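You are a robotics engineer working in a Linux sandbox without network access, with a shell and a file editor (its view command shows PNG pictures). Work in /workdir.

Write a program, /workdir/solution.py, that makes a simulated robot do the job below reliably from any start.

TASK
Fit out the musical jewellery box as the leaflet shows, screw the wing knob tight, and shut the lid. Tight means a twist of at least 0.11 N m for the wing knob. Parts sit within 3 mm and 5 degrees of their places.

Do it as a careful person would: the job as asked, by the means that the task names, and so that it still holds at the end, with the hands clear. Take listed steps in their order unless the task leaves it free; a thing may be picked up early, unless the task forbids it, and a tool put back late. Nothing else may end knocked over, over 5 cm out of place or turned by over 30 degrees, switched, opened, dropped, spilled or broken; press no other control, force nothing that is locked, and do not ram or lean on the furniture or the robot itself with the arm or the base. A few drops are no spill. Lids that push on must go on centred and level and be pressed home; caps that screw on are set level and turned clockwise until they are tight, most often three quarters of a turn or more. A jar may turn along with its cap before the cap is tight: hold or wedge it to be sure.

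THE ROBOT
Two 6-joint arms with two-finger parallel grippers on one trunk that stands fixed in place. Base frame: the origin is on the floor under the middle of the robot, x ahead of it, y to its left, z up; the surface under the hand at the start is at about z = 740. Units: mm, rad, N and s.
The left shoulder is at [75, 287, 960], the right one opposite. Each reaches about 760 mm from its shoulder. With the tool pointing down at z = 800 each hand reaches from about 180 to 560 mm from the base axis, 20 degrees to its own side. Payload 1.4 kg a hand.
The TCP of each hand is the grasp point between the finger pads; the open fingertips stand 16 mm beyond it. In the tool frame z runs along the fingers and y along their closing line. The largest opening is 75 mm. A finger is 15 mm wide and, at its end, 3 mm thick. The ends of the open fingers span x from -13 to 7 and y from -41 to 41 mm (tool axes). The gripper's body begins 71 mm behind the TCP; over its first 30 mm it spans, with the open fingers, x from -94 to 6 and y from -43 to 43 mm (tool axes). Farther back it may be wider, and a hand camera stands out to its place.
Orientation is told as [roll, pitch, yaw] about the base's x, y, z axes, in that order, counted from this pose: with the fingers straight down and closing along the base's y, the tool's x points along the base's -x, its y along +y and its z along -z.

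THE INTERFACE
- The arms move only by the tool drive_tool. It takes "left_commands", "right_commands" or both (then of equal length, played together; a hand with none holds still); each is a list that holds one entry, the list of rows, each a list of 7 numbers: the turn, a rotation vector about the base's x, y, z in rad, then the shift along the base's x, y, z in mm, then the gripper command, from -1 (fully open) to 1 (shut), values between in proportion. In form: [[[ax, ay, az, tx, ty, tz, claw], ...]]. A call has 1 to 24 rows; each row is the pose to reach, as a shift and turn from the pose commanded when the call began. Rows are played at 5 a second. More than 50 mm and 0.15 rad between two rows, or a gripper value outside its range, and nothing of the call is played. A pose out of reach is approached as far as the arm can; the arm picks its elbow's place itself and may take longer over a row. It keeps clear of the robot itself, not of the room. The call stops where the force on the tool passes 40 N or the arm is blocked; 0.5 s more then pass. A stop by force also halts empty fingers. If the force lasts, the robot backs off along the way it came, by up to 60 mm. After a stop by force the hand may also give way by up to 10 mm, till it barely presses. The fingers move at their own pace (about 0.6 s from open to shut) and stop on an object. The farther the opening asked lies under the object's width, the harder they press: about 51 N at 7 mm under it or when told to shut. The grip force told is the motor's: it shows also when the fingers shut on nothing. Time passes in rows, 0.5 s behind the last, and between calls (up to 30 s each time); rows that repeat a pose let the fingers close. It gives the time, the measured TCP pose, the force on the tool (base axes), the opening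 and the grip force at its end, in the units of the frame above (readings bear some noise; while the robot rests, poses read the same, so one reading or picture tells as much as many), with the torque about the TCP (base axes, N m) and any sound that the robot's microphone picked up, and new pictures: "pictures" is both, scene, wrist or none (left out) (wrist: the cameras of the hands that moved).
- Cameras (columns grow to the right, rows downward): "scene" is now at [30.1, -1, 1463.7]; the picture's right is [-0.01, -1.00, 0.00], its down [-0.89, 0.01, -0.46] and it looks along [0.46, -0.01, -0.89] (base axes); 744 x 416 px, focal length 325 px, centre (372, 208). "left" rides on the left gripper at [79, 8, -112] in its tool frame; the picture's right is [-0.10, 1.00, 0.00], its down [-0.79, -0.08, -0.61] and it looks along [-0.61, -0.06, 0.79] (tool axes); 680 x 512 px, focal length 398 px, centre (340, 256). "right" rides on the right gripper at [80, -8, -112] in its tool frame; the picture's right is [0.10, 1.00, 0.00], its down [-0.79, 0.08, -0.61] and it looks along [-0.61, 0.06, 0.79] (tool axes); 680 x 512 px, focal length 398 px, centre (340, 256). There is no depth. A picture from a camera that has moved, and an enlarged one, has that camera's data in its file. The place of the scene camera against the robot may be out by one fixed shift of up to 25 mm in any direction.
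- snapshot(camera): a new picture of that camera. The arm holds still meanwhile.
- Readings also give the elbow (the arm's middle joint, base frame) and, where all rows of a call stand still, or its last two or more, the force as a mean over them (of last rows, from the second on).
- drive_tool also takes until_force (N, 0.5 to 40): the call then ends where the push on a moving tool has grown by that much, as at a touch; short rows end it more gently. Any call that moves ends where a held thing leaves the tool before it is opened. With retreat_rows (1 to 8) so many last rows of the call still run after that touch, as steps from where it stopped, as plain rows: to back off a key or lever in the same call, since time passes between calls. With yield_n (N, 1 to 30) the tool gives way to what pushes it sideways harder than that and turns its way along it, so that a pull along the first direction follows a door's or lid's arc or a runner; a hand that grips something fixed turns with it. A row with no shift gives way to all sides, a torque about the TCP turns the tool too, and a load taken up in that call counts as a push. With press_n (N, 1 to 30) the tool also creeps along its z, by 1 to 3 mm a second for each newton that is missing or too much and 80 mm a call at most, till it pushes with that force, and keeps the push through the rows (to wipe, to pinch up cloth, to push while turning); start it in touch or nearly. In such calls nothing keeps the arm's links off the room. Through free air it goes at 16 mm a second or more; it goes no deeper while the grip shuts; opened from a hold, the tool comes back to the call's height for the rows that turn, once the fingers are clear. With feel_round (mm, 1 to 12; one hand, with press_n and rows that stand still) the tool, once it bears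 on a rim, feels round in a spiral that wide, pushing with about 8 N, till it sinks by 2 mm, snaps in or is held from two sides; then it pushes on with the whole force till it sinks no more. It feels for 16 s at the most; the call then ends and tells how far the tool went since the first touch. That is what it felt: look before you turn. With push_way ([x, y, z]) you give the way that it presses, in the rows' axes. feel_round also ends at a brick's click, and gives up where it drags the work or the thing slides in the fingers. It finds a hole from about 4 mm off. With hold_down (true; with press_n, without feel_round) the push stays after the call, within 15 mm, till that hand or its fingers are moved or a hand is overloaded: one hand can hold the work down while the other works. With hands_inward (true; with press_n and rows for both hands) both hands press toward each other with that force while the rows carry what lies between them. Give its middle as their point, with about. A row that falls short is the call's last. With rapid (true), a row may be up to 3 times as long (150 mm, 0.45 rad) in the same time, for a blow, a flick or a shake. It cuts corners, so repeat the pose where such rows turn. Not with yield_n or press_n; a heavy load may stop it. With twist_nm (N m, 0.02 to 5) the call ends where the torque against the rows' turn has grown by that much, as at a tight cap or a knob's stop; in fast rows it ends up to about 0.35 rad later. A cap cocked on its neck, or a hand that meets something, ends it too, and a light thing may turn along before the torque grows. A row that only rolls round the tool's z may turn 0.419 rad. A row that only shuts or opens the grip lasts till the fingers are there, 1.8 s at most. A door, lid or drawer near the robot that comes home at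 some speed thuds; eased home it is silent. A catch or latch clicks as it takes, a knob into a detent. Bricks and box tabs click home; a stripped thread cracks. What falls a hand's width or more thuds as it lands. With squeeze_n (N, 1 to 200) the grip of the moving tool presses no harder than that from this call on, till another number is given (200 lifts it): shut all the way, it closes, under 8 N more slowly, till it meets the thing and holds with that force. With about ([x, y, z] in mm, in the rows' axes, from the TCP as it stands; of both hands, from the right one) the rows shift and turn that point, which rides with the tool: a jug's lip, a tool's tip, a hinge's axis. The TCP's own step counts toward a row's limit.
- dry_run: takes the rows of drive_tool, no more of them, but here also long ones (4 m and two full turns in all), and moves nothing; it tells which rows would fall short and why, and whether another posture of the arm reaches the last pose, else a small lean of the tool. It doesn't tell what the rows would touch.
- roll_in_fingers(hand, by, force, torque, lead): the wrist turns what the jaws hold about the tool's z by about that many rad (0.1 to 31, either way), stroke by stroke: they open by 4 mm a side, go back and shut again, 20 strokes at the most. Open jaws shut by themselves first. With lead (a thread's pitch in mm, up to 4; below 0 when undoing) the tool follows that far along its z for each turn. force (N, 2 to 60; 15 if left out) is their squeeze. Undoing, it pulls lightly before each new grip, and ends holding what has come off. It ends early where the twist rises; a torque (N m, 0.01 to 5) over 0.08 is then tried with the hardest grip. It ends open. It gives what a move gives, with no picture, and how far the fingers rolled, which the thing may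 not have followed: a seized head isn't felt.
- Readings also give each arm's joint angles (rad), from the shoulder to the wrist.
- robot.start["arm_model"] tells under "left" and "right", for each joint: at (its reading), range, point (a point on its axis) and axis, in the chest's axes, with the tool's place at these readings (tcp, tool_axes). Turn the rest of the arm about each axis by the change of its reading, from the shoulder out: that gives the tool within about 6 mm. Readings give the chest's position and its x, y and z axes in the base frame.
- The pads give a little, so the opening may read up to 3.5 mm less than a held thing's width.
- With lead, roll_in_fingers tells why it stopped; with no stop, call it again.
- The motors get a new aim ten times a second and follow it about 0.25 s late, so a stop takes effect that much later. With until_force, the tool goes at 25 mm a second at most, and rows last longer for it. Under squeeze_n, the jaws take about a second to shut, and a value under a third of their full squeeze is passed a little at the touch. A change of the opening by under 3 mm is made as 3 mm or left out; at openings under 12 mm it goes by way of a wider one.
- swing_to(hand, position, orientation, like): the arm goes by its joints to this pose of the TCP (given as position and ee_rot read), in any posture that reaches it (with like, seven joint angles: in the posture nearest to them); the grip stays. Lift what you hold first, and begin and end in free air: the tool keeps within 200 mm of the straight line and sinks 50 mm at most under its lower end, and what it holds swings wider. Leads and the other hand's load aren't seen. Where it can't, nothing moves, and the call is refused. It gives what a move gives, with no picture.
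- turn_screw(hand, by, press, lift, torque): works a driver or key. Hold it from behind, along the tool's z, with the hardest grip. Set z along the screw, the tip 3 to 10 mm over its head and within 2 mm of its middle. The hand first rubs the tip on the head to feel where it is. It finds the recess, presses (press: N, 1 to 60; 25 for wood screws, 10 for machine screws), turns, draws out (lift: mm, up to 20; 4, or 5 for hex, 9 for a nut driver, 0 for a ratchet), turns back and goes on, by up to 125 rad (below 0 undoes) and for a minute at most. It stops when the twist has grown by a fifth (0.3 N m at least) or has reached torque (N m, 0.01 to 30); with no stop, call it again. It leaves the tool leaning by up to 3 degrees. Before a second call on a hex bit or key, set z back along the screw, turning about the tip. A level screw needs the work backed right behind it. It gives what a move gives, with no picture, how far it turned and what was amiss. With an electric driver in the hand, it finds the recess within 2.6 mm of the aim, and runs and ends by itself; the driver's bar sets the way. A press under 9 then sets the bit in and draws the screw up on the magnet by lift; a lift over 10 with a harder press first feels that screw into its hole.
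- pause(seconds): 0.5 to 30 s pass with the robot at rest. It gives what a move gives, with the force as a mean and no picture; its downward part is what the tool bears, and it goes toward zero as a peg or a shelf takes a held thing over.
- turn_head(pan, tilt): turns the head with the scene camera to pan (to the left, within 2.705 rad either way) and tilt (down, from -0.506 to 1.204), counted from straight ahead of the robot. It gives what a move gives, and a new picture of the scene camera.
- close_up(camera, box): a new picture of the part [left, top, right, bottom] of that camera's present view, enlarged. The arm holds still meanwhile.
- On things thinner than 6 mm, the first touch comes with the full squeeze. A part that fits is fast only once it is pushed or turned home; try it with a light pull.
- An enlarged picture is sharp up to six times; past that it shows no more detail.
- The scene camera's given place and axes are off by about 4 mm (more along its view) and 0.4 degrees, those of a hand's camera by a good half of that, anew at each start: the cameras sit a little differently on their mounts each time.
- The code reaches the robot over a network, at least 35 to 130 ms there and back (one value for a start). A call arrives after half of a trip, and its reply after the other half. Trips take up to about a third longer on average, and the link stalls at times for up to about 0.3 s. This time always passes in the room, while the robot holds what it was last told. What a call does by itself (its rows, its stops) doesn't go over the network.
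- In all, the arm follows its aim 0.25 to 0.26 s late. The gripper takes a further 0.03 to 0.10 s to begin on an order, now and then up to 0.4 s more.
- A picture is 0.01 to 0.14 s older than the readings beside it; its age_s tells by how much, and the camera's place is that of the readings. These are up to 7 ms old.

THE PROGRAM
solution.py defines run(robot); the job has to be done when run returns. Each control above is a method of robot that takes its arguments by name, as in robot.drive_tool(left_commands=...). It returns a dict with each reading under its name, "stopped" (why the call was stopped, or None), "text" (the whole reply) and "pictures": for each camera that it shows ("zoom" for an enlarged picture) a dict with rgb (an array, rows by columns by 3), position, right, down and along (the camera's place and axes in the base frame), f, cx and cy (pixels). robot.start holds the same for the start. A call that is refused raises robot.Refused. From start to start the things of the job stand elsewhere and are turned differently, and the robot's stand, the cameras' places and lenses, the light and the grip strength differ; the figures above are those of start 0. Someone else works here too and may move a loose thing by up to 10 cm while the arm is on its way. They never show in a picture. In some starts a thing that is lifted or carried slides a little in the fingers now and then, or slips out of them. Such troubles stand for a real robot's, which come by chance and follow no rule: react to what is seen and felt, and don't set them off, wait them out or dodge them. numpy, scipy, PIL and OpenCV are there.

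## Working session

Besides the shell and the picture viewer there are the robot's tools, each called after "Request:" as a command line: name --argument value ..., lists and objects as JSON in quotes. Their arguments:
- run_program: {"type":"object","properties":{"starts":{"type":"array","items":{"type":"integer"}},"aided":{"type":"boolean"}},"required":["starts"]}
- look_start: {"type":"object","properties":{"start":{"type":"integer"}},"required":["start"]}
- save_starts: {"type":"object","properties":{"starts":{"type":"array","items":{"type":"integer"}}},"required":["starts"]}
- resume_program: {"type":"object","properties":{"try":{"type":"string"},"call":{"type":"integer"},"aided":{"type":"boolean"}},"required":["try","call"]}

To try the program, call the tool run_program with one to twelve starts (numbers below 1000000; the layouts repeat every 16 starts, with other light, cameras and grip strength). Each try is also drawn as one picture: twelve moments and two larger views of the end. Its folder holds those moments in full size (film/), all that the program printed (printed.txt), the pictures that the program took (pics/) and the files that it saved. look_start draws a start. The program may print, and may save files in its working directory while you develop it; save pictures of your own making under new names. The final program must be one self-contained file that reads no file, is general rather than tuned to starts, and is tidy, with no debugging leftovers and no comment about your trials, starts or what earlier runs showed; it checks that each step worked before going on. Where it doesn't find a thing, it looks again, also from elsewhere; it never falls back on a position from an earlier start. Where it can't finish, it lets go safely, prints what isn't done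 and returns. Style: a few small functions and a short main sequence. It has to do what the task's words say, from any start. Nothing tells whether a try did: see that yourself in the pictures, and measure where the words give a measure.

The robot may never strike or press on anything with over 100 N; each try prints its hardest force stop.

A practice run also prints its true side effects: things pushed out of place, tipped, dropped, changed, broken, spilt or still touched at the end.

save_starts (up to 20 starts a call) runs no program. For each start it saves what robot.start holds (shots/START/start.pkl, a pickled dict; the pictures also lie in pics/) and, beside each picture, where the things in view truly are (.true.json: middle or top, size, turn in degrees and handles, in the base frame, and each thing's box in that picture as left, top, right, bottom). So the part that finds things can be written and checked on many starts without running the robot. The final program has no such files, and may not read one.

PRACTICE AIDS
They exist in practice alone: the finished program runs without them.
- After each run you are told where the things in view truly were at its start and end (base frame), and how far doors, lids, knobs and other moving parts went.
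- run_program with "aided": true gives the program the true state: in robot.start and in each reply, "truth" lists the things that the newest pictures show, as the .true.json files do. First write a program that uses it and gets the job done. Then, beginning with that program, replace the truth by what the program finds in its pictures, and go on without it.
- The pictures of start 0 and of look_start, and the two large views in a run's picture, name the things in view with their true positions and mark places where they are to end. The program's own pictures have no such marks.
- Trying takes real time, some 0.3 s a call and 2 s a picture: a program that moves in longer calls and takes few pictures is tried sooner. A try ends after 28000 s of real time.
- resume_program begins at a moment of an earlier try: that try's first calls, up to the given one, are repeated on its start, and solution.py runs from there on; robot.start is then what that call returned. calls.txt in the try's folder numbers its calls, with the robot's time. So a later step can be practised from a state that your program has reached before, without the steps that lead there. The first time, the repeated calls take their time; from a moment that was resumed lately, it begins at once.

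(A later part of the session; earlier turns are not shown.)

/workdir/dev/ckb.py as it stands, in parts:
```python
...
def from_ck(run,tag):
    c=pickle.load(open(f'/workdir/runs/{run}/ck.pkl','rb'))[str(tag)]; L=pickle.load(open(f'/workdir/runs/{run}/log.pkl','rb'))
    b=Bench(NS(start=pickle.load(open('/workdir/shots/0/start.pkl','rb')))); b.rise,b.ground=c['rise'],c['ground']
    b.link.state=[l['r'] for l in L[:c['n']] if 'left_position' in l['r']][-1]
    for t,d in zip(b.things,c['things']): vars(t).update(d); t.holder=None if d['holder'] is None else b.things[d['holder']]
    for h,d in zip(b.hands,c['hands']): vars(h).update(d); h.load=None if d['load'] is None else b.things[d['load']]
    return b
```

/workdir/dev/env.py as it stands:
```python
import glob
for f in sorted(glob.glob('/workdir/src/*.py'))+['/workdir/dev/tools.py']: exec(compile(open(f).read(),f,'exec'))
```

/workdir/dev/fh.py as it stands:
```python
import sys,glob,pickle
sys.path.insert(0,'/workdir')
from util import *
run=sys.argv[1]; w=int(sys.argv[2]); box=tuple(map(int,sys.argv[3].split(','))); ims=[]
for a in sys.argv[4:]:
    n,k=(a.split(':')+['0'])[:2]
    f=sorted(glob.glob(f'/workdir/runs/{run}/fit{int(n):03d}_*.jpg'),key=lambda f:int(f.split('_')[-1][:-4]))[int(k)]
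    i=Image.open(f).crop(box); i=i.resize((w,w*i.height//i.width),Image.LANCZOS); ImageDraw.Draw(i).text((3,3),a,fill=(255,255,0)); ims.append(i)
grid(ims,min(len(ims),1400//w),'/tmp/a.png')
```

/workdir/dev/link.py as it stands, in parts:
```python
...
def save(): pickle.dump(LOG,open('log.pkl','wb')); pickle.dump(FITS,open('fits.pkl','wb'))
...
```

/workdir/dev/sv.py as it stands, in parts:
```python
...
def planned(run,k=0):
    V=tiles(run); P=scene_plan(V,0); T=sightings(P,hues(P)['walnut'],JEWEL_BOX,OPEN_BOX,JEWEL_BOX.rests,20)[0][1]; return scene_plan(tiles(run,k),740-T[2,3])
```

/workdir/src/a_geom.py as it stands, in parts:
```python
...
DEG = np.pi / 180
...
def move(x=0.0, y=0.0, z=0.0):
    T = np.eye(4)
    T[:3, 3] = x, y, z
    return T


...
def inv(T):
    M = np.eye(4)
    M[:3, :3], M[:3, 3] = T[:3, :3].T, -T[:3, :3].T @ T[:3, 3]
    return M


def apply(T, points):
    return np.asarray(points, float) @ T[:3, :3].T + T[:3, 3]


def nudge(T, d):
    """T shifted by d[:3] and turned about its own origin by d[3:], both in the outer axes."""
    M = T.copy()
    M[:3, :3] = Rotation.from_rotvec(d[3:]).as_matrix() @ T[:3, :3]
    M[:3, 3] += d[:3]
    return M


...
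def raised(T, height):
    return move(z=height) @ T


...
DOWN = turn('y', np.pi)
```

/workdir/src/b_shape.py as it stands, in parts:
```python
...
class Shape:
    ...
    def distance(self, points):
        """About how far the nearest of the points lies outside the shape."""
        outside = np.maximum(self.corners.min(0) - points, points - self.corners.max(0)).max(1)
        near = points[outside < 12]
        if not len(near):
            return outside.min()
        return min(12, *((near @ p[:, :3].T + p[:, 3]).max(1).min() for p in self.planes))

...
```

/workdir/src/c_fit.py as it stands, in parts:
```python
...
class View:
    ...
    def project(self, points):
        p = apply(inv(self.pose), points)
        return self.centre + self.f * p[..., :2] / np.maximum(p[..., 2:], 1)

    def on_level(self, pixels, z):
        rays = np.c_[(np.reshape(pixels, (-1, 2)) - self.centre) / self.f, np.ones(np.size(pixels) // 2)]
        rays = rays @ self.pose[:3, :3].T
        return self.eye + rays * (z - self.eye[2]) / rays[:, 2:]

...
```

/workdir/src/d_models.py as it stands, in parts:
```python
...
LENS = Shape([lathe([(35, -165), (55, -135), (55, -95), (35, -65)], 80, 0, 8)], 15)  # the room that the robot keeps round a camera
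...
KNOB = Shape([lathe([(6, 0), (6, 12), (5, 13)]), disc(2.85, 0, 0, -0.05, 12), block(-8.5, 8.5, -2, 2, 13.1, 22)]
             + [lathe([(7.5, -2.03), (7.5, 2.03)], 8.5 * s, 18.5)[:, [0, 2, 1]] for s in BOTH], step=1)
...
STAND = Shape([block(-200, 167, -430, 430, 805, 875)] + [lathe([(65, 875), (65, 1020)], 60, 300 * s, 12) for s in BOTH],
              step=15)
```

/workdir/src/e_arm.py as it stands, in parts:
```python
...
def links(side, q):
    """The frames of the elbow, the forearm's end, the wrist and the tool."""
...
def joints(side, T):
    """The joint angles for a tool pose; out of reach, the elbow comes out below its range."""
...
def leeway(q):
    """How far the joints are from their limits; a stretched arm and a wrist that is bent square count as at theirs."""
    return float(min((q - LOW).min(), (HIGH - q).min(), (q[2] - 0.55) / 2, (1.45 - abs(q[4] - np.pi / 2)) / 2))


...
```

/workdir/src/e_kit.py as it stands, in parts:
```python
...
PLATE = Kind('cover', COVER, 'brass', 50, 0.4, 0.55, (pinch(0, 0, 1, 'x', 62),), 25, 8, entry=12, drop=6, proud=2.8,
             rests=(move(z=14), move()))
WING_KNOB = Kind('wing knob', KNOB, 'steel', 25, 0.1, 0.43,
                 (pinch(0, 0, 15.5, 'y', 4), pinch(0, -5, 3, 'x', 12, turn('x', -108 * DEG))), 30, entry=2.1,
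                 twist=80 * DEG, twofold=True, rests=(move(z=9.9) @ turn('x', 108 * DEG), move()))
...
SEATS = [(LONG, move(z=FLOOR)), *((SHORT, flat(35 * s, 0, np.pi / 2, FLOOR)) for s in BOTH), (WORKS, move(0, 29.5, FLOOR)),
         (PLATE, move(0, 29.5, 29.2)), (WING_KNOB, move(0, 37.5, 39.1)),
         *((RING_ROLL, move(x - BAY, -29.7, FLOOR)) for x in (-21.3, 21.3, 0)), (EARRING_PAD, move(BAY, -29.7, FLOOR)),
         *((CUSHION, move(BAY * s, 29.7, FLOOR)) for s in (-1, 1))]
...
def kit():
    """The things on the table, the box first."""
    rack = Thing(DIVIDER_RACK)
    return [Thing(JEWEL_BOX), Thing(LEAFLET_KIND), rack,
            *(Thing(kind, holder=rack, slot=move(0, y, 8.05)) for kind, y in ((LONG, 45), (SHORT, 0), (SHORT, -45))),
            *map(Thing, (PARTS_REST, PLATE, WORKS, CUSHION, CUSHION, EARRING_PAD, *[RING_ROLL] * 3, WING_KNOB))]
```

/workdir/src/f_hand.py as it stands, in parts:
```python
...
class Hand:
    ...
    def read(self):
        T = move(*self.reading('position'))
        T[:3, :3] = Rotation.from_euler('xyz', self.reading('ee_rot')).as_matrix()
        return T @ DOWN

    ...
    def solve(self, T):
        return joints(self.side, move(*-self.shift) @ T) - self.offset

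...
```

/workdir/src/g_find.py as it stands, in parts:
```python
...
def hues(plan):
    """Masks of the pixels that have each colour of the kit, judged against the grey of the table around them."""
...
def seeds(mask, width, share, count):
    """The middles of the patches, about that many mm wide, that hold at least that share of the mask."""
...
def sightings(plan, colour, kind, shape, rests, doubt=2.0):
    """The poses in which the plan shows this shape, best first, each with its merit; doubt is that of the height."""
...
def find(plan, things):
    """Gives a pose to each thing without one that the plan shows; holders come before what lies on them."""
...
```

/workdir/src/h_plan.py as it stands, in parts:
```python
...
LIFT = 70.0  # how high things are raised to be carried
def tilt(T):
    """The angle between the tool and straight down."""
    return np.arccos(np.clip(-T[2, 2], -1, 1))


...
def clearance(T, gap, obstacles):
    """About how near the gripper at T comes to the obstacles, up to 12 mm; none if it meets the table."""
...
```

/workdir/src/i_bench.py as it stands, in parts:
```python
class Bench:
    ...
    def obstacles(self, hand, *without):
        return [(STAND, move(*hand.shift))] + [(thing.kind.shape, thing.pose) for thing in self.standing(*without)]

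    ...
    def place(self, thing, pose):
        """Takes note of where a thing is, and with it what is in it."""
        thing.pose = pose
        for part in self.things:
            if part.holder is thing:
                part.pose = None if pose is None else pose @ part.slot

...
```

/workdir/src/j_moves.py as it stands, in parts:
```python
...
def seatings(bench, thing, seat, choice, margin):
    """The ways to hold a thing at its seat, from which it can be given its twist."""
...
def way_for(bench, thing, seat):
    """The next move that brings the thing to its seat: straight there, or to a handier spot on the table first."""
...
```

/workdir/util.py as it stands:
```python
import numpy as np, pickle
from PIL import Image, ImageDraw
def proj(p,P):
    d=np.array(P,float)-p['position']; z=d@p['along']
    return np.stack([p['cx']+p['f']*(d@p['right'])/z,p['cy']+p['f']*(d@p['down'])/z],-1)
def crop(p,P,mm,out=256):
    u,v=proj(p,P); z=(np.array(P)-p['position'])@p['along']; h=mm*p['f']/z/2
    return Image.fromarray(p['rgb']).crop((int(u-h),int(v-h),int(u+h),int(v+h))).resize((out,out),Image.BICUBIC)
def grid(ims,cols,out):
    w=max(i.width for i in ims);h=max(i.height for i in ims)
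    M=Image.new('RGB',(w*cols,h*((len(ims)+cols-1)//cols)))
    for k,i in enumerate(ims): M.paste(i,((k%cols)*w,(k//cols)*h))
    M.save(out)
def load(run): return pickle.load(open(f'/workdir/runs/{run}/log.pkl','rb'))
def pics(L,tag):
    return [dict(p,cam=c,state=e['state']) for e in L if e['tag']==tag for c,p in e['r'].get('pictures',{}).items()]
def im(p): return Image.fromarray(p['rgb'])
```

View /tmp/a.png

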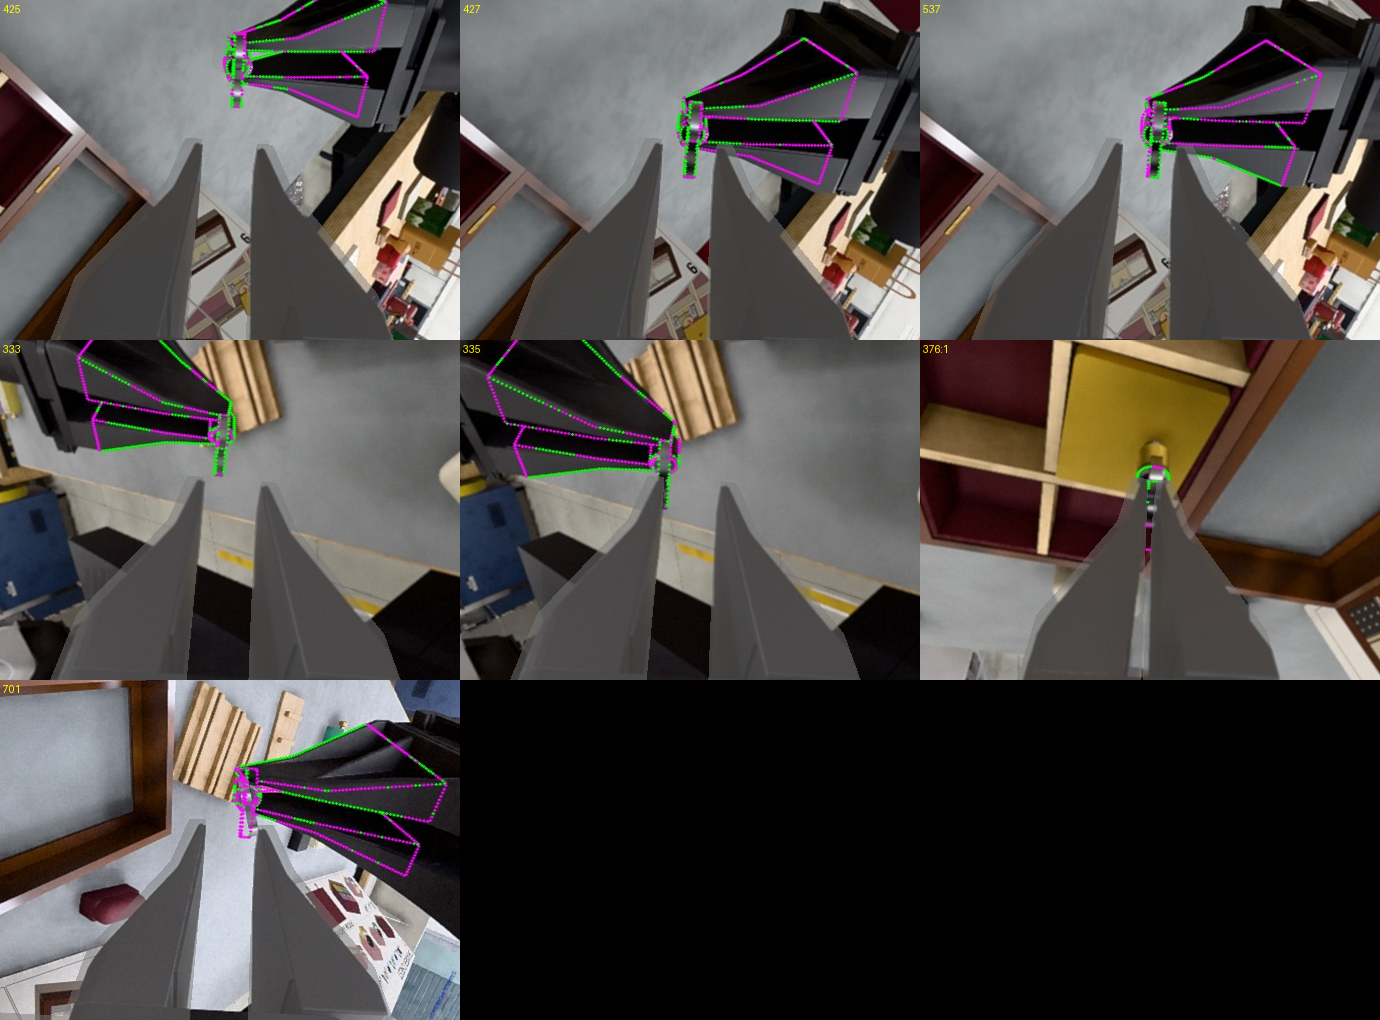

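```bash
cd /workdir; python3 - <<'E'
import pickle,numpy as np
for run,a,b in(('046_start64',278,288),('046_start64',316,325),('046_start69',408,417)):
  L=pickle.load(open(f'runs/{run}/log.pkl','rb'))
  for i in range(a,b):
    l=L[i]; r=l['r']; t=r.get('truth'); t=t['things'] if isinstance(t,dict) else t or []
    print(i+1,l['name'][:4],r.get('left_position'),r.get('left_finger_gap'),r.get('left_contact_force'),[(x['centre'],x['yaw'],x.get('tilt')) for x in t if x['name']=='wing knob'])
  print()
E
python3 dev/fh.py 046_start64 460 190,60,490,300 279 281 319; cat src/b_shape.py | sed -n 1,102p
```

```text
279 snap None None None [([509.0, 225.0, 746.0], 23.0, 108)]
280 driv [506.3, 236.1, 770.4] 32.5 [1.1, -0.1, 0.8] [([509.0, 225.0, 746.0], 23.0, 108)]
281 snap None None None [([509.0, 225.0, 746.0], 23.0, 108)]
282 driv [506.3, 235.3, 760.3] 32.5 [-1.7, 0.7, 1.1] [([509.0, 225.0, 746.0], 23.0, 108)]
283 driv [503.9, 232.3, 756.1] 32.5 [0.7, -0.6, -2.1] [([508.0, 223.0, 746.0], 16.0, 108)]
284 driv [506.7, 237.5, 757.0] 32.5 [0.1, 0.3, 0.2] [([509.0, 223.0, 746.0], 14.0, 108)]
285 driv [504.4, 233.6, 757.3] 32.5 [0.4, -1.0, 0.1] [([508.0, 217.0, 746.0], -8.0, 105)]
286 driv [504.6, 236.6, 757.2] 32.5 [-1.0, 0.9, -0.1] [([508.0, 217.0, 746.0], -12.0, 108)]
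287 driv [504.8, 238.3, 758.0] 0.0 [0.1, 0.7, 0.2] [([508.0, 214.0, 746.0], -30.0, 105)]
288 snap None None None [([508.0, 214.0, 746.0], -30.0, 105)]

317 snap None None None [([507.0, 214.0, 746.0], -30.0, 108)]
318 driv [509.4, 220.9, 770.9] 32.5 [0.0, -0.5, 1.1] [([507.0, 214.0, 746.0], -30.0, 108)]
319 snap None None None [([507.0, 214.0, 746.0], -30.0, 108)]
320 driv [510.8, 221.6, 761.1] 32.5 [-4.4, 0.8, 0.9] [([507.0, 214.0, 746.0], -30.0, 108)]
321 driv [510.8, 221.7, 761.3] 32.5 [-0.3, -0.1, 0.3] [([507.0, 214.0, 746.0], -30.0, 108)]
322 driv [510.8, 221.7, 761.4] 11.0 [0.2, -0.1, -0.1] [([507.0, 214.0, 746.0], -31.0, 108)]
323 driv [510.8, 221.7, 761.4] 11.0 [0.9, -0.3, -0.4] [([507.0, 214.0, 746.0], -31.0, 108)]
324 driv [508.1, 222.1, 767.2] 11.0 [-0.7, 0.2, -1.3] [([504.0, 215.0, 751.0], -31.0, 107)]
325 driv [507.8, 222.0, 824.2] 11.0 [0.4, 0.5, -1.2] [([504.0, 215.0, 808.0], -31.0, 107)]

409 snap None None None [([419.0, 143.0, 746.0], -164.0, 108)]
410 driv [419.4, 132.2, 770.1] 32.3 [-1.5, -1.7, 1.7] [([419.0, 143.0, 746.0], -164.0, 108)]
411 snap None None None [([419.0, 143.0, 746.0], -164.0, 108)]
412 driv [421.8, 131.7, 760.9] 32.3 [-2.9, 1.9, 1.5] [([419.0, 143.0, 746.0], -164.0, 108)]
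413 driv [422.1, 131.1, 760.9] 32.3 [0.5, -1.1, 0.2] [([419.0, 143.0, 746.0], -164.0, 108)]
414 driv [422.1, 131.2, 760.9] 11.0 [0.2, 0.1, 0.0] [([418.0, 143.0, 746.0], -164.0, 107)]
415 driv [422.1, 131.3, 760.9] 11.0 [0.4, -0.3, 1.0] [([418.0, 143.0, 746.0], -164.0, 107)]
416 driv [419.6, 132.1, 768.8] 11.0 [-1.1, -0.3, -1.9] [([416.0, 144.0, 753.0], -164.0, 107)]
417 driv [420.8, 132.7, 825.4] 11.0 [0.3, 0.7, -2.0] [([416.0, 144.0, 810.0], -164.0, 106)]



# ---------------------------------------------------------------- shapes

def block(x0, x1, y0, y1, z0, z1):
    return np.array([(x, y, z) for x in (x0, x1) for y in (y0, y1) for z in (z0, z1)], float)


def lathe(profile, x=0.0, y=0.0, sides=24):
    """An upright round body from (radius, height) pairs."""
    a = np.arange(sides) * 2 * np.pi / sides
    return np.array([(x + r * np.cos(t), y + r * np.sin(t), z) for r, z in profile for t in a])


def slab(length, width, radius, profile, sides=4):
    """A body with a rounded oblong plan from (inset, height) pairs."""
    points = []
    for k, (sx, sy) in enumerate(((1, 1), (-1, 1), (-1, -1), (1, -1))):
        for a in (k + np.linspace(0, 1, sides + 1)) * np.pi / 2:
            points += [(sx * (length / 2 - radius) + (radius - inset) * np.cos(a),
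                        sy * (width / 2 - radius) + (radius - inset) * np.sin(a), z) for inset, z in profile]
    return np.array(points)


def disc(radius, x, y, z, sides=16):
    """A hole or a dot, of which only the rim matters."""
    return lathe([(radius, z), (radius, z + 0.05)], x, y, sides)


def plank(corners, thickness=5.1):
    return np.array([(x, y, z) for x, z in corners for y in (-thickness / 2, thickness / 2)])


def rounding(radius, z, way):
    """The (inset, height) pairs of a rounded top (way 1) or bottom (way -1)."""
    return [(radius * (1 - np.cos(a)), z - way * radius * (1 - np.sin(a))) for a in np.linspace(0, np.pi / 2, 4)]


class Shape:
    """A union of convex solids, with points spread along their edges."""

    def __init__(self, solids, step=2.0, crease=35):
        self.solids, self.step, self.crease, self.planes, rows = solids, step, crease, [], []
        self.corners = np.vstack(solids)
        self.radius = np.hypot(*self.corners[:, :2].T).max()
        first = 0
        for corners in solids:
            hull = ConvexHull(corners)
            self.planes.append(np.unique(hull.equations.round(5), axis=0))
            for i, others in enumerate(hull.neighbors):
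                for k, j in enumerate(others):
                    n1, n2 = hull.equations[i, :3], hull.equations[j, :3]
                    if i < j and n1 @ n2 < 0.99999:
                        a, b = np.delete(hull.simplices[i], k)
                        n = max(1, round(norm(corners[b] - corners[a]) / step))
                        rows += [(first + a, first + b, (m + 0.5) / n, *n1, *n2) for m in range(n)]
            first += len(corners)
        rows = np.array(rows)
        self.ends, self.share = rows[:, :2].astype(int), rows[:, 2:3]
        a, b = self.corners[self.ends[:, 0]], self.corners[self.ends[:, 1]]
        self.points = a + (b - a) * self.share
        self.along = (b - a) / np.linalg.norm(b - a, axis=1, keepdims=True)
        self.n1, self.n2 = rows[:, 3:6], rows[:, 6:9]
        self.sharp = (self.n1 * self.n2).sum(1) < np.cos(crease * DEG)
        touching = sum(((self.points @ p[:, :3].T + p[:, 3]).max(1) < 0.02).astype(int) for p in self.planes)
        self.free = touching < 2

    def hides(self, eye, points, margin=-0.05):
        """Which points lie behind or in the shape, grown by margin, as seen from eye."""
        hidden = np.zeros(len(points), bool)
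        for p in self.planes:
            at_eye = p[:, :3] @ eye + p[:, 3] - margin
            at_point = points @ p[:, :3].T + p[:, 3] - margin
            cross = at_eye / (at_eye - at_point + 1e-12)
            enter = np.where((at_eye > 0) & (at_point <= 0), cross, 0).max(1)
            leave = np.where((at_eye <= 0) & (at_point > 0), cross, 1).min(1)
            hidden |= (enter < leave) & ~((at_eye > 0) & (at_point > 0)).any(1)
        return hidden

    def distance(self, points):
        """About how far the nearest of the points lies outside the shape."""
        outside = np.maximum(self.corners.min(0) - points, points - self.corners.max(0)).max(1)
        near = points[outside < 12]
        if not len(near):
            return outside.min()
        return min(12, *((near @ p[:, :3].T + p[:, 3]).max(1).min() for p in self.planes))

    def edges(self, eye):
        """The numbers of the edge points that show from eye."""
        sight = eye - self.points
        f1, f2 = (sight * self.n1).sum(1) > 0, (sight * self.n2).sum(1) > 0
        found = np.flatnonzero(self.free & ((f1 != f2) | (self.sharp & f1)))
        return found[~self.hides(eye, self.points[found])]


@cache
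def squashed(shape, axis, ratio):
    return Shape([solid * np.where(np.arange(3) == axis, max(ratio, 0.5), 1) for solid in shape.solids], shape.step, shape.crease)


def joined(*placed, step=3.0):
    return Shape([apply(T, solid) for shape, T in placed for solid in shape.solids], step)
```

View /tmp/a.png

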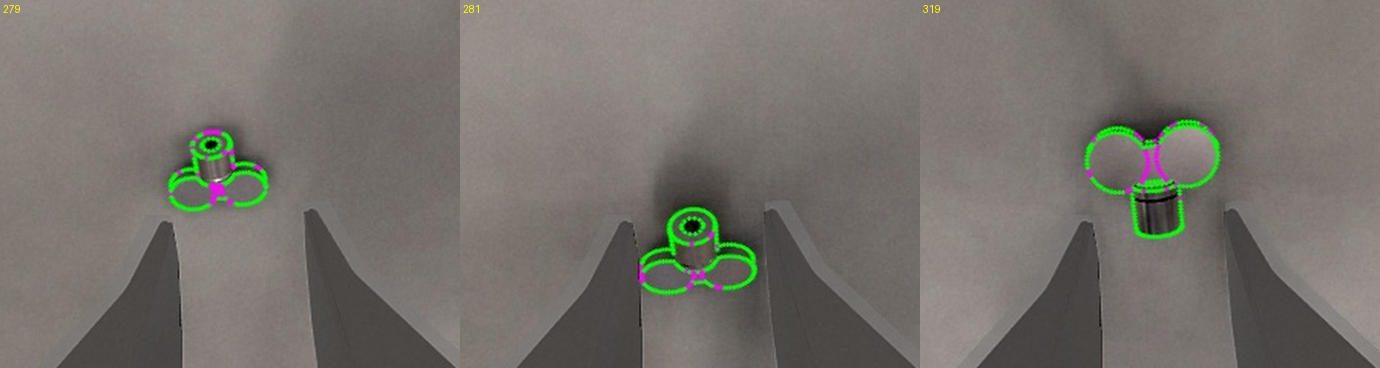

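```bash
cd /workdir; cat dev/sv.py dev/fake.py dev/ckb.py; ls runs/046_start72/pics | head -14; grep "survey\|scan" runs/046_start72/notes.txt | cut -c1-80 | head -24
```

```text
exec(open('/workdir/dev/env.py').read())
import json
def tiles(run,k=0):
    fs=sorted(glob.glob(f'/workdir/runs/{run}/pics/*zoom*.png')); G=[]; last=-9
    for f in fs:
        n=int(os.path.basename(f)[:3])
        if n!=last+1: G.append([])
        last=n; j=json.load(open(f[:-4]+'.json')); j['rgb']=np.array(Image.open(f).convert('RGB')); G[-1].append(View(j))
    return G[k]
def planned(run,k=0):
    V=tiles(run); P=scene_plan(V,0); T=sightings(P,hues(P)['walnut'],JEWEL_BOX,OPEN_BOX,JEWEL_BOX.rests,20)[0][1]; return scene_plan(tiles(run,k),740-T[2,3])
exec(open('/workdir/dev/env.py').read())
from types import SimpleNamespace as NS
def fake(s):
    b=Bench(NS(start=pickle.load(open('/workdir/shots/0/start.pkl','rb')))); poses,b.ground=pickle.load(open(f'/workdir/dev/surveyed{s}.pkl','rb'))
    for t,p in zip(b.things,poses): t.pose=p
    if s==8: b.things[-1].pose=flat(202,126,12*DEG)@WING_KNOB.rests[0]@move(z=-13)
    return b
exec(open('/workdir/dev/env.py').read())
from types import SimpleNamespace as NS
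def from_ck(run,tag):
    c=pickle.load(open(f'/workdir/runs/{run}/ck.pkl','rb'))[str(tag)]; L=pickle.load(open(f'/workdir/runs/{run}/log.pkl','rb'))
    b=Bench(NS(start=pickle.load(open('/workdir/shots/0/start.pkl','rb')))); b.rise,b.ground=c['rise'],c['ground']
    b.link.state=[l['r'] for l in L[:c['n']] if 'left_position' in l['r']][-1]
    for t,d in zip(b.things,c['things']): vars(t).update(d); t.holder=None if d['holder'] is None else b.things[d['holder']]
    for h,d in zip(b.hands,c['hands']): vars(h).update(d); h.load=None if d['load'] is None else b.things[d['load']]
    return b
000_left.json
000_left.png
000_right.json
000_right.png
000_scene.json
000_scene.png
006_scene.json
006_scene.png
007_zoom.json
007_zoom.png
008_zoom.json
008_zoom.png
009_zoom.json
009_zoom.png
13 13s survey ['wing knob']
241 385s survey ['wing knob']
255 434s scan left [361. 487.] ['wing knob']
258 446s scan right [ 509. -319.] ['wing knob']
261 458s scan left [250. 260.] ['wing knob']
264 472s scan right [ 250. -260.] ['wing knob']
266 479s scan right [ 501. -206.] ['wing knob']
269 489s scan left [250. 340.] ['wing knob']
271 497s scan left [318. 253.] ['wing knob']
273 504s scan left [357. 481.] ['wing knob']
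275 511s scan left [230. 294.] ['wing knob']
278 522s scan right [ 250. -340.] ['wing knob']
281 533s scan left [430. 260.] ['wing knob']
284 547s scan right [ 430. -260.] ['wing knob']
286 554s scan right [ 515. -322.] ['wing knob']
289 565s scan left [430. 340.] ['wing knob']
291 572s scan left [419. 512.] ['wing knob']
294 584s scan right [ 430. -340.] ['wing knob']
296 590s scan right [ 509. -298.] ['wing knob']
299 602s scan left [450. 300.] ['wing knob']
301 608s scan left [384. 113.] ['wing knob']
304 621s scan right [ 450. -300.] ['wing knob']
317 632s survey ['wing knob']
339 676s survey ['wing knob']
```

```bash
cd /workdir; cat > /tmp/k.py <<'E'
exec(open('/workdir/dev/sv.py').read())
P=planned('046_start72'); H=hues(P)
img=P.rgb.copy(); img[~P.mask]=img[~P.mask]//2+(90,0,0)
uv=P.project(np.array([(197,132,746)]))[0]; cv2.circle(img,tuple(uv.astype(int).tolist()),40,(255,255,0),1)
a=Image.fromarray(img).resize((1000,616))
x,y=uv.astype(int); z=Image.fromarray(img[y-60:y+60,x-75:x+75]).resize((380,304),Image.LANCZOS); s=Image.fromarray((H['steel'][y-60:y+60,x-75:x+75]*255).astype(np.uint8)).resize((380,304))
o=Image.new('RGB',(1380,616)); o.paste(a,(0,0)); o.paste(z,(1000,0)); o.paste(s,(1000,308)); o.save('/tmp/a.png')
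E
python3 /tmp/k.py
```

```text
(no output)
```

View /tmp/a.png

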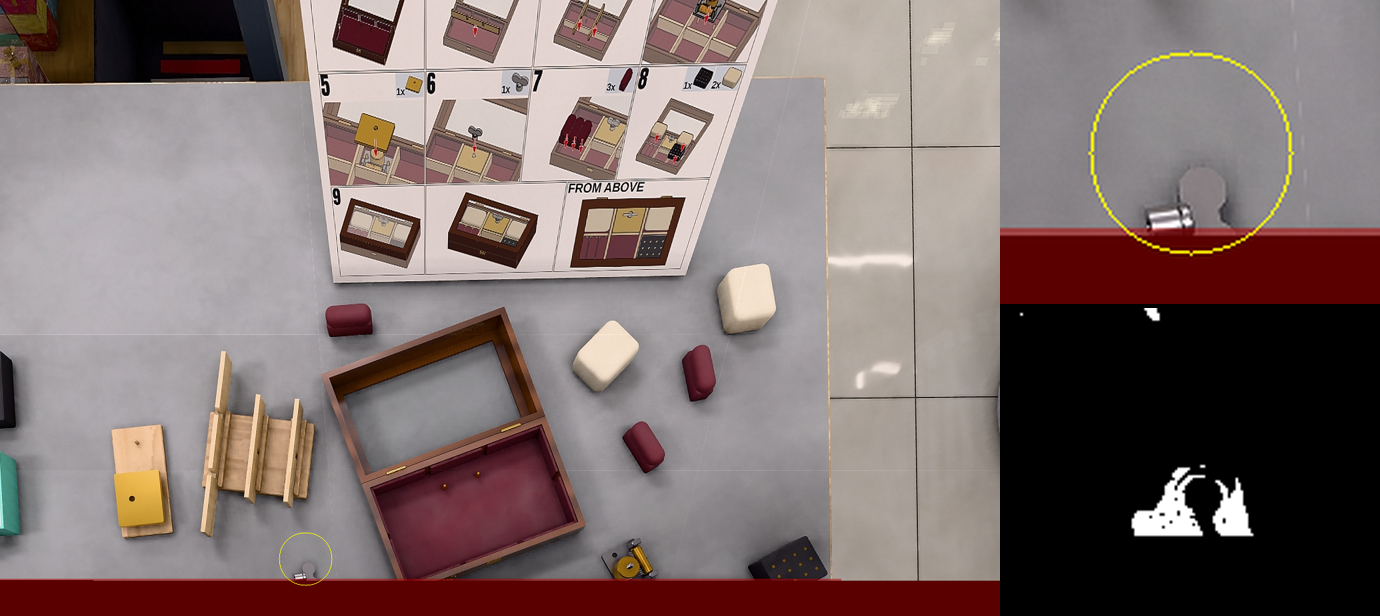

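```bash
cd /workdir; cat > /tmp/k.py <<'E'
exec(open('/workdir/dev/sv.py').read())
P=planned('046_start72'); H=hues(P)
th=kit(); known=find(P,th)
taken=known&~H['bare']
k=WING_KNOB
print([P.on_level(p,745)[0].round() for p in seeds(H['steel']&~taken,k.patch,k.share,15)])
for m,T in sightings(P,H['steel']&~taken,k,KNOB,k.rests)[:8]: print(round(m,2),T[:3,3].round())
E
python3 /tmp/k.py; cat > /tmp/b.py <<'E'
exec(open('/workdir/dev/env.py').read())
import re
for f in sorted(glob.glob('/workdir/runs/0[34]*/log.pkl')):
    L=pickle.load(open(f,'rb')); prev=None
    for i,l in enumerate(L):
        r=l['r']; bad=[str(r[k]) for k in r if 'out of reach' in k]+[r.get('stopped') or '']
        if any('body' in b for b in bad):
            side='left' if 'left_commands' in l['kw'] else 'right'
            T=move(*r[side+'_position']); T[:3,:3]=Rotation.from_euler('xyz',r[side+'_ee_rot']).as_matrix(); T=T@DOWN
            cam=apply(T,(80,0,-112)); q=joints(side,T); Ls=links(side,q)
            print(f[14:25],i+1,side[0],T[:3,3].round(),'cam',cam.round(),'wr',Ls[2][:3,3].round(),'fa',Ls[1][:3,3].round(),'rail',apply(T,(-94,0,-90)).round(),'clr %.0f %.0f'%(clearance(T,r[side+'_finger_gap'],[(STAND,move())]),STAND.distance(apply(T,LENS.points))),re.findall(r'short by ([\d.]+)',bad[0]))
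E
python3 /tmp/b.py
```

```text
[array([358., 484., 745.]), array([401., 484., 745.]), array([ 367., -694.,  745.]), array([525.,  -5., 745.]), array([522.,  81., 745.]), array([212., 486., 745.]), array([ 529., -205.,  745.]), array([527., -93., 745.]), array([ 529., -162.,  745.]), array([ 532., -303.,  745.]), array([ 532., -272.,  745.]), array([181., 138., 745.]), array([ 408., -530.,  745.]), array([ 553., -499.,  745.]), array([ 425., -556.,  745.])]
0.35 [361. 487. 740.]
0.29 [373. 502. 750.]
0.26 [ 539. -320.  750.]
0.26 [534.  94. 740.]
0.24 [ 529. -110.  750.]
0.24 [233. 501. 750.]
0.24 [ 556. -263.  750.]
0.24 [536. -10. 740.]
035_start8/ 60 l [319.  76. 848.] cam [191.  24. 848.] wr [217.  34. 981.] fa [ 210.   46. 1053.] rail [302.  68. 977.] clr -21 -31 ['5.0']
035_start8/ 63 l [319.  75. 851.] cam [192.  23. 849.] wr [216.  33. 982.] fa [ 209.   46. 1055.] rail [301.  68. 980.] clr -21 -31 ['12.0']
035_start8/ 66 l [319.  75. 853.] cam [192.  22. 851.] wr [216.  32. 984.] fa [ 209.   44. 1057.] rail [300.  67. 982.] clr -21 -31 ['15.0']
035_start8/ 69 l [319.  74. 853.] cam [192.  22. 851.] wr [216.  32. 984.] fa [ 209.   44. 1057.] rail [300.  67. 982.] clr -21 -30 ['16.0']
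035_start8/ 71 l [319.  74. 853.] cam [192.  22. 851.] wr [216.  32. 984.] fa [ 209.   44. 1057.] rail [300.  67. 982.] clr -21 -30 ['14.0']
035_start8/ 73 l [319.  74. 853.] cam [192.  21. 852.] wr [216.  32. 984.] fa [ 209.   44. 1057.] rail [300.  67. 982.] clr -21 -31 ['15.0']
035_start8/ 75 l [319.  74. 853.] cam [192.  21. 852.] wr [216.  32. 984.] fa [ 209.   44. 1057.] rail [300.  67. 982.] clr -21 -31 ['14.0']
035_start8/ 77 l [319.  74. 854.] cam [192.  21. 852.] wr [216.  32. 985.] fa [ 209.   44. 1057.] rail [300.  66. 982.] clr -21 -30 ['15.0']
035_start8/ 79 l [319.  74. 854.] cam [192.  21. 852.] wr [216.  32. 985.] fa [ 208.   44. 1057.] rail [300.  66. 982.] clr -21 -31 ['15.0']
035_start8/ 81 l [319.  74. 854.] cam [192.  21. 852.] wr [216.  32. 985.] fa [ 209.   44. 1057.] rail [300.  66. 982.] clr -21 -30 ['15.0']
035_start8/ 83 l [319.  74. 854.] cam [192.  21. 852.] wr [216.  31. 985.] fa [ 209.   44. 1057.] rail [300.  66. 982.] clr -21 -30 ['14.0']
035_start8/ 85 l [319.  74. 854.] cam [192.  21. 852.] wr [216.  32. 985.] fa [ 209.   44. 1057.] rail [300.  66. 982.] clr -21 -30 ['14.0']
046_start69 349 r [233. 212. 770.] cam [230.  90. 833.] wr [234. 175. 938.] fa [ 223.  145. 1005.] rail [236. 254. 893.] clr 2 8 ['9.0']
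046_start69 360 r [230. 212. 760.] cam [229.  90. 824.] wr [234. 176. 928.] fa [223. 146. 995.] rail [234. 255. 883.] clr 0 7 ['3.0']
046_start69 362 r [228. 205. 783.] cam [228.  84. 849.] wr [233. 173. 952.] fa [ 223.  145. 1019.] rail [233. 251. 904.] clr -1 6 ['4.0']
046_start69 902 r [ 190. -353.  843.] cam [ 165. -370.  977.] wr [ 288. -313.  979.] fa [ 314. -314. 1048.] rail [ 301. -303.  889.] clr 3 8 ['6.0']
046_start69 908 r [ 187. -354.  853.] cam [ 164. -369.  988.] wr [ 289. -316.  986.] fa [ 317. -318. 1055.] rail [ 300. -307.  896.] clr -0 7 ['4.0']
046_start69 914 r [ 187. -355.  855.] cam [ 165. -371.  989.] wr [ 289. -317.  988.] fa [ 317. -319. 1056.] rail [ 300. -308.  898.] clr 0 9 ['4.0']
046_start69 920 r [ 188. -356.  851.] cam [ 165. -371.  986.] wr [ 289. -318.  985.] fa [ 318. -320. 1053.] rail [ 301. -309.  895.] clr 1 9 ['9.0']
046_start69 926 r [ 188. -356.  852.] cam [ 165. -371.  987.] wr [ 289. -318.  986.] fa [ 317. -320. 1055.] rail [ 301. -309.  896.] clr 1 9 ['10.0']
046_start69 932 r [ 188. -356.  852.] cam [ 165. -371.  987.] wr [ 289. -318.  986.] fa [ 317. -321. 1054.] rail [ 301. -310.  896.] clr 1 9 ['11.0']
046_start72 672 l [195. 149. 764.] cam [207. 231. 873.] wr [254. 114. 922.] fa [263. 105. 995.] rail [244.  62. 848.] clr -5 -10 ['10.0']
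046_start72 675 l [193. 148. 781.] cam [206. 230. 890.] wr [254. 113. 938.] fa [ 264.  103. 1010.] rail [244.  61. 863.] clr -4 -9 []
046_start72 677 l [192. 149. 802.] cam [206. 231. 911.] wr [254. 113. 958.] fa [ 265.  103. 1030.] rail [243.  62. 883.] clr -3 1 ['8.0']
046_start72 678 l [192. 149. 802.] cam [206. 231. 911.] wr [254. 113. 958.] fa [ 265.  103. 1030.] rail [243.  62. 883.] clr -3 1 ['12.0']
046_start72 679 l [192. 149. 802.] cam [206. 231. 912.] wr [254. 113. 958.] fa [ 265.  103. 1030.] rail [243.  62. 883.] clr -3 1 ['9.0']
```

```bash
cd /workdir; ls runs/046_start72/pics | sed -n 1,400p | grep left.png | sed -n 20,50p | tr '\n' ' '; grep -n "scan.*\[\]" runs/046_start72/notes.txt; python3 - <<'E'
import glob,json,sys
sys.path.insert(0,'/workdir')
from util import *
import numpy as np
ims=[]
for f in sorted(glob.glob('/workdir/runs/046_start72/pics/*left.png')):
    j=json.load(open(f[:-4]+'.json')); d=np.array([197,132,746])-j['position']; z=d@j['along']
    if z>0:
        u,v=j['cx']+j['f']*(d@j['right'])/z,j['cy']+j['f']*(d@j['down'])/z
        if 0<u<680 and 0<v<512 and len(ims)<4:
            i=Image.open(f).convert('RGB'); ImageDraw.Draw(i).ellipse((u-40,v-40,u+40,v+40),outline=(255,255,0)); ImageDraw.Draw(i).text((3,3),f[-13:],fill=(255,255,0)); ims.append(i.resize((453,341)))
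grid(ims[:3],3,'/tmp/a.png')
E
```

```text
128_left.png 130_left.png 138_left.png 141_left.png 145_left.png 153_left.png 158_left.png 159_left.png 233_left.png 235_left.png 245_left.png 248_left.png 251_left.png 258_left.png 263_left.png 264_left.png 280_left.png 292_left.png 299_left.png 308_left.png 310_left.png 312_left.png 314_left.png 321_left.png 330_left.png 332_left.png 341_left.png 343_left.png 364_left.png 387_left.png 399_left.png 229:594 1468s scan left [450. 300.] []
249:663 1651s scan left [430. 260.] []
```

View /tmp/a.png

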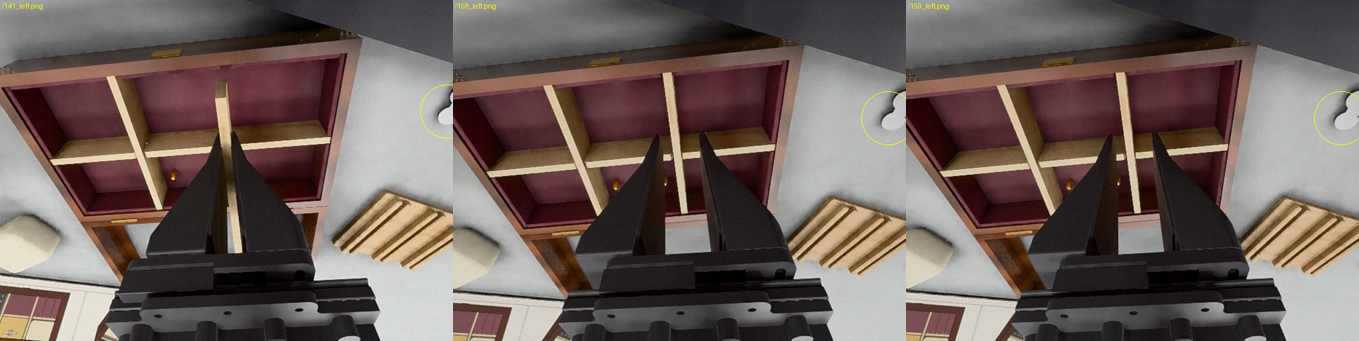

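```bash
cd /workdir; python3 - <<'E'
import glob,json,sys
sys.path.insert(0,'/workdir')
from util import *
import numpy as np
ims=[]
for f in sorted(glob.glob('/workdir/runs/046_start72/pics/*left.png')):
    j=json.load(open(f[:-4]+'.json')); d=np.array([197,132,746])-j['position']; z=d@j['along']
    if z>0:
        u,v=j['cx']+j['f']*(d@j['right'])/z,j['cy']+j['f']*(d@j['down'])/z
        if 0<u<680 and 0<v<512:
            print(f[-13:],round(u),round(v),np.round(j['position']))
        if 60<u<620 and 0<v<512:
            i=Image.open(f).convert('RGB'); ImageDraw.Draw(i).ellipse((u-40,v-40,u+40,v+40),outline=(255,255,0)); ImageDraw.Draw(i).text((3,3),f[-13:],fill=(255,255,0)); ims.append(i.resize((453,341)))
grid(ims[:3],3,'/tmp/a.png')
E
python3 -c "
import pickle
L=pickle.load(open('/workdir/runs/046_start72/log.pkl','rb'))
for n in (260,268,280): r=L[n-1]['r']; print(r.get('left_position'),r.get('left_ee_rot'))"
```

```text
/141_left.png 671 168 [167. -62. 937.]
/158_left.png 654 177 [165. -59. 933.]
/159_left.png 654 177 [165. -59. 933.]
/299_left.png 237 228 [ 260.  342. 1019.]
/321_left.png 10 177 [ 438.  338. 1020.]
/408_left.png 239 229 [ 259.  342. 1019.]
/429_left.png 8 177 [ 439.  337. 1019.]
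/505_left.png 238 228 [ 259.  340. 1020.]
/524_left.png 12 178 [ 440.  338. 1020.]
/605_left.png 241 227 [ 258.  341. 1018.]
/624_left.png 12 179 [ 436.  339. 1018.]
/703_left.png 237 228 [ 259.  340. 1020.]
/720_left.png 9 176 [ 438.  338. 1020.]
/724_left.png 375 210 [245. 237. 919.]
/726_left.png 361 247 [213. 238. 881.]
/730_left.png 351 250 [215. 232. 871.]
/744_left.png 381 203 [214. 236. 920.]
/746_left.png 359 246 [214. 236. 879.]
/753_left.png 387 180 [216. 235. 939.]
[269.8, 260.5, 908.6] [-0.061, -0.009, -1.264]
[275.0, 334.6, 911.3] [0.019, 0.059, 1.333]
[449.9, 256.5, 911.2] [-0.051, -0.021, -1.265]
```

View /tmp/a.png

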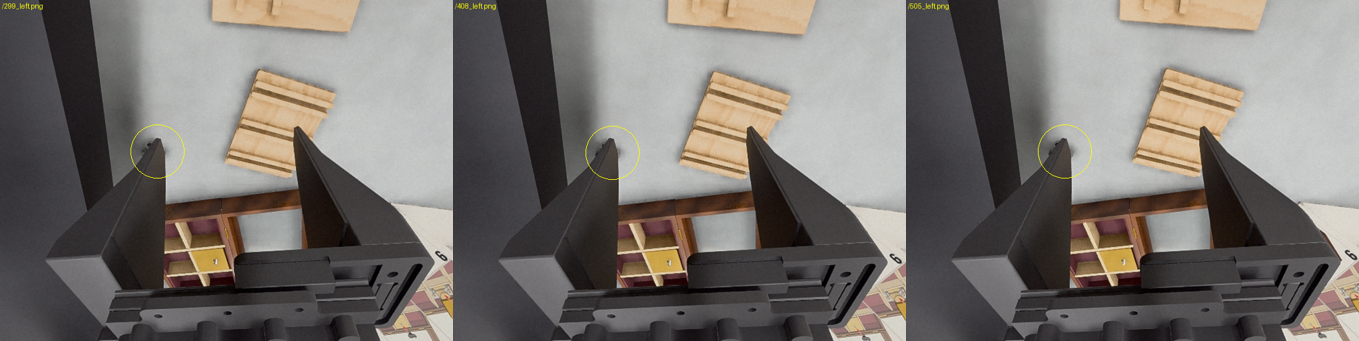

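```bash
cd /workdir; cat > /tmp/k.py <<'E'
exec(open('/workdir/dev/ckb.py').read())
b=from_ck('046_start67',4); th=next(t for t in b.things if t.kind is PLATE); seat=SEATS[4][1]
pick,meet,put=way_for(b,th,seat); h=pick.hand
T=put.place@put.grasp; print('put',put.rise,put.gap,h.solve(T),leeway(h.solve(T)),leeway(h.solve(raised(T,LIFT))))
ob=b.obstacles(h,th)
for r in range(7): print(r,[[round(clearance(raised(T,r),g,[o]),1) for o in ob if clearance(raised(T,r),g,[o])<12] for g in (62,68.5,75)])
h.load,h.grasped,h.width=th,inv(pick.grasp),62; h.held=nudge(h.grasped,np.array([.9,-.1,-1.2,-.4*DEG,.2*DEG,.4*DEG]))
T=put.place@inv(h.held); print(leeway(h.solve(T)),leeway(h.solve(raised(T,LIFT))))
for r in range(7): print(r,[[round(clearance(raised(T,r),g,[o]),1) for o in ob if clearance(raised(T,r),g,[o])<12] for g in (62,68.5,75)])
print([ (p.hand.side,p.rise,round(p.cost,1),round(tilt(p.place@p.grasp)/DEG)) for p in seatings(b,th,seat,[(inv(h.held),62)],-1)])
E
python3 /tmp/k.py; cat dev/env.py
```

```text
put 0 75 [0.77 0.86 1.51 0.77 1.57 0.25] 0.4819469616216038 0.4409124357040457
0 [[], [], []]
1 [[], [], []]
2 [[], [], []]
3 [[], [], []]
4 [[], [], []]
5 [[], [], []]
6 [[], [], []]
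0.48401704168938975 0.4436365111231384
0 [[0, 0, 0, 0, 0, 0, 0, 0, 0, 0, 0, 0, 0, 0, 0, 0], [0, 0, 0, 0, 0, 0, 0, 0, 0, 0, 0, 0, 0, 0, 0, 0], [0, 0, 0, 0, 0, 0, 0, 0, 0, 0, 0, 0, 0, 0, 0, 0]]
1 [[], [], [0, 0, 0, 0, 0, 0, 0, 0, 0, 0, 0, 0, 0, 0, 0, 0]]
2 [[], [], []]
3 [[], [], []]
4 [[], [], []]
5 [[], [], []]
6 [[], [], []]
[]
import glob
for f in sorted(glob.glob('/workdir/src/*.py'))+['/workdir/dev/tools.py']: exec(compile(open(f).read(),f,'exec'))
```

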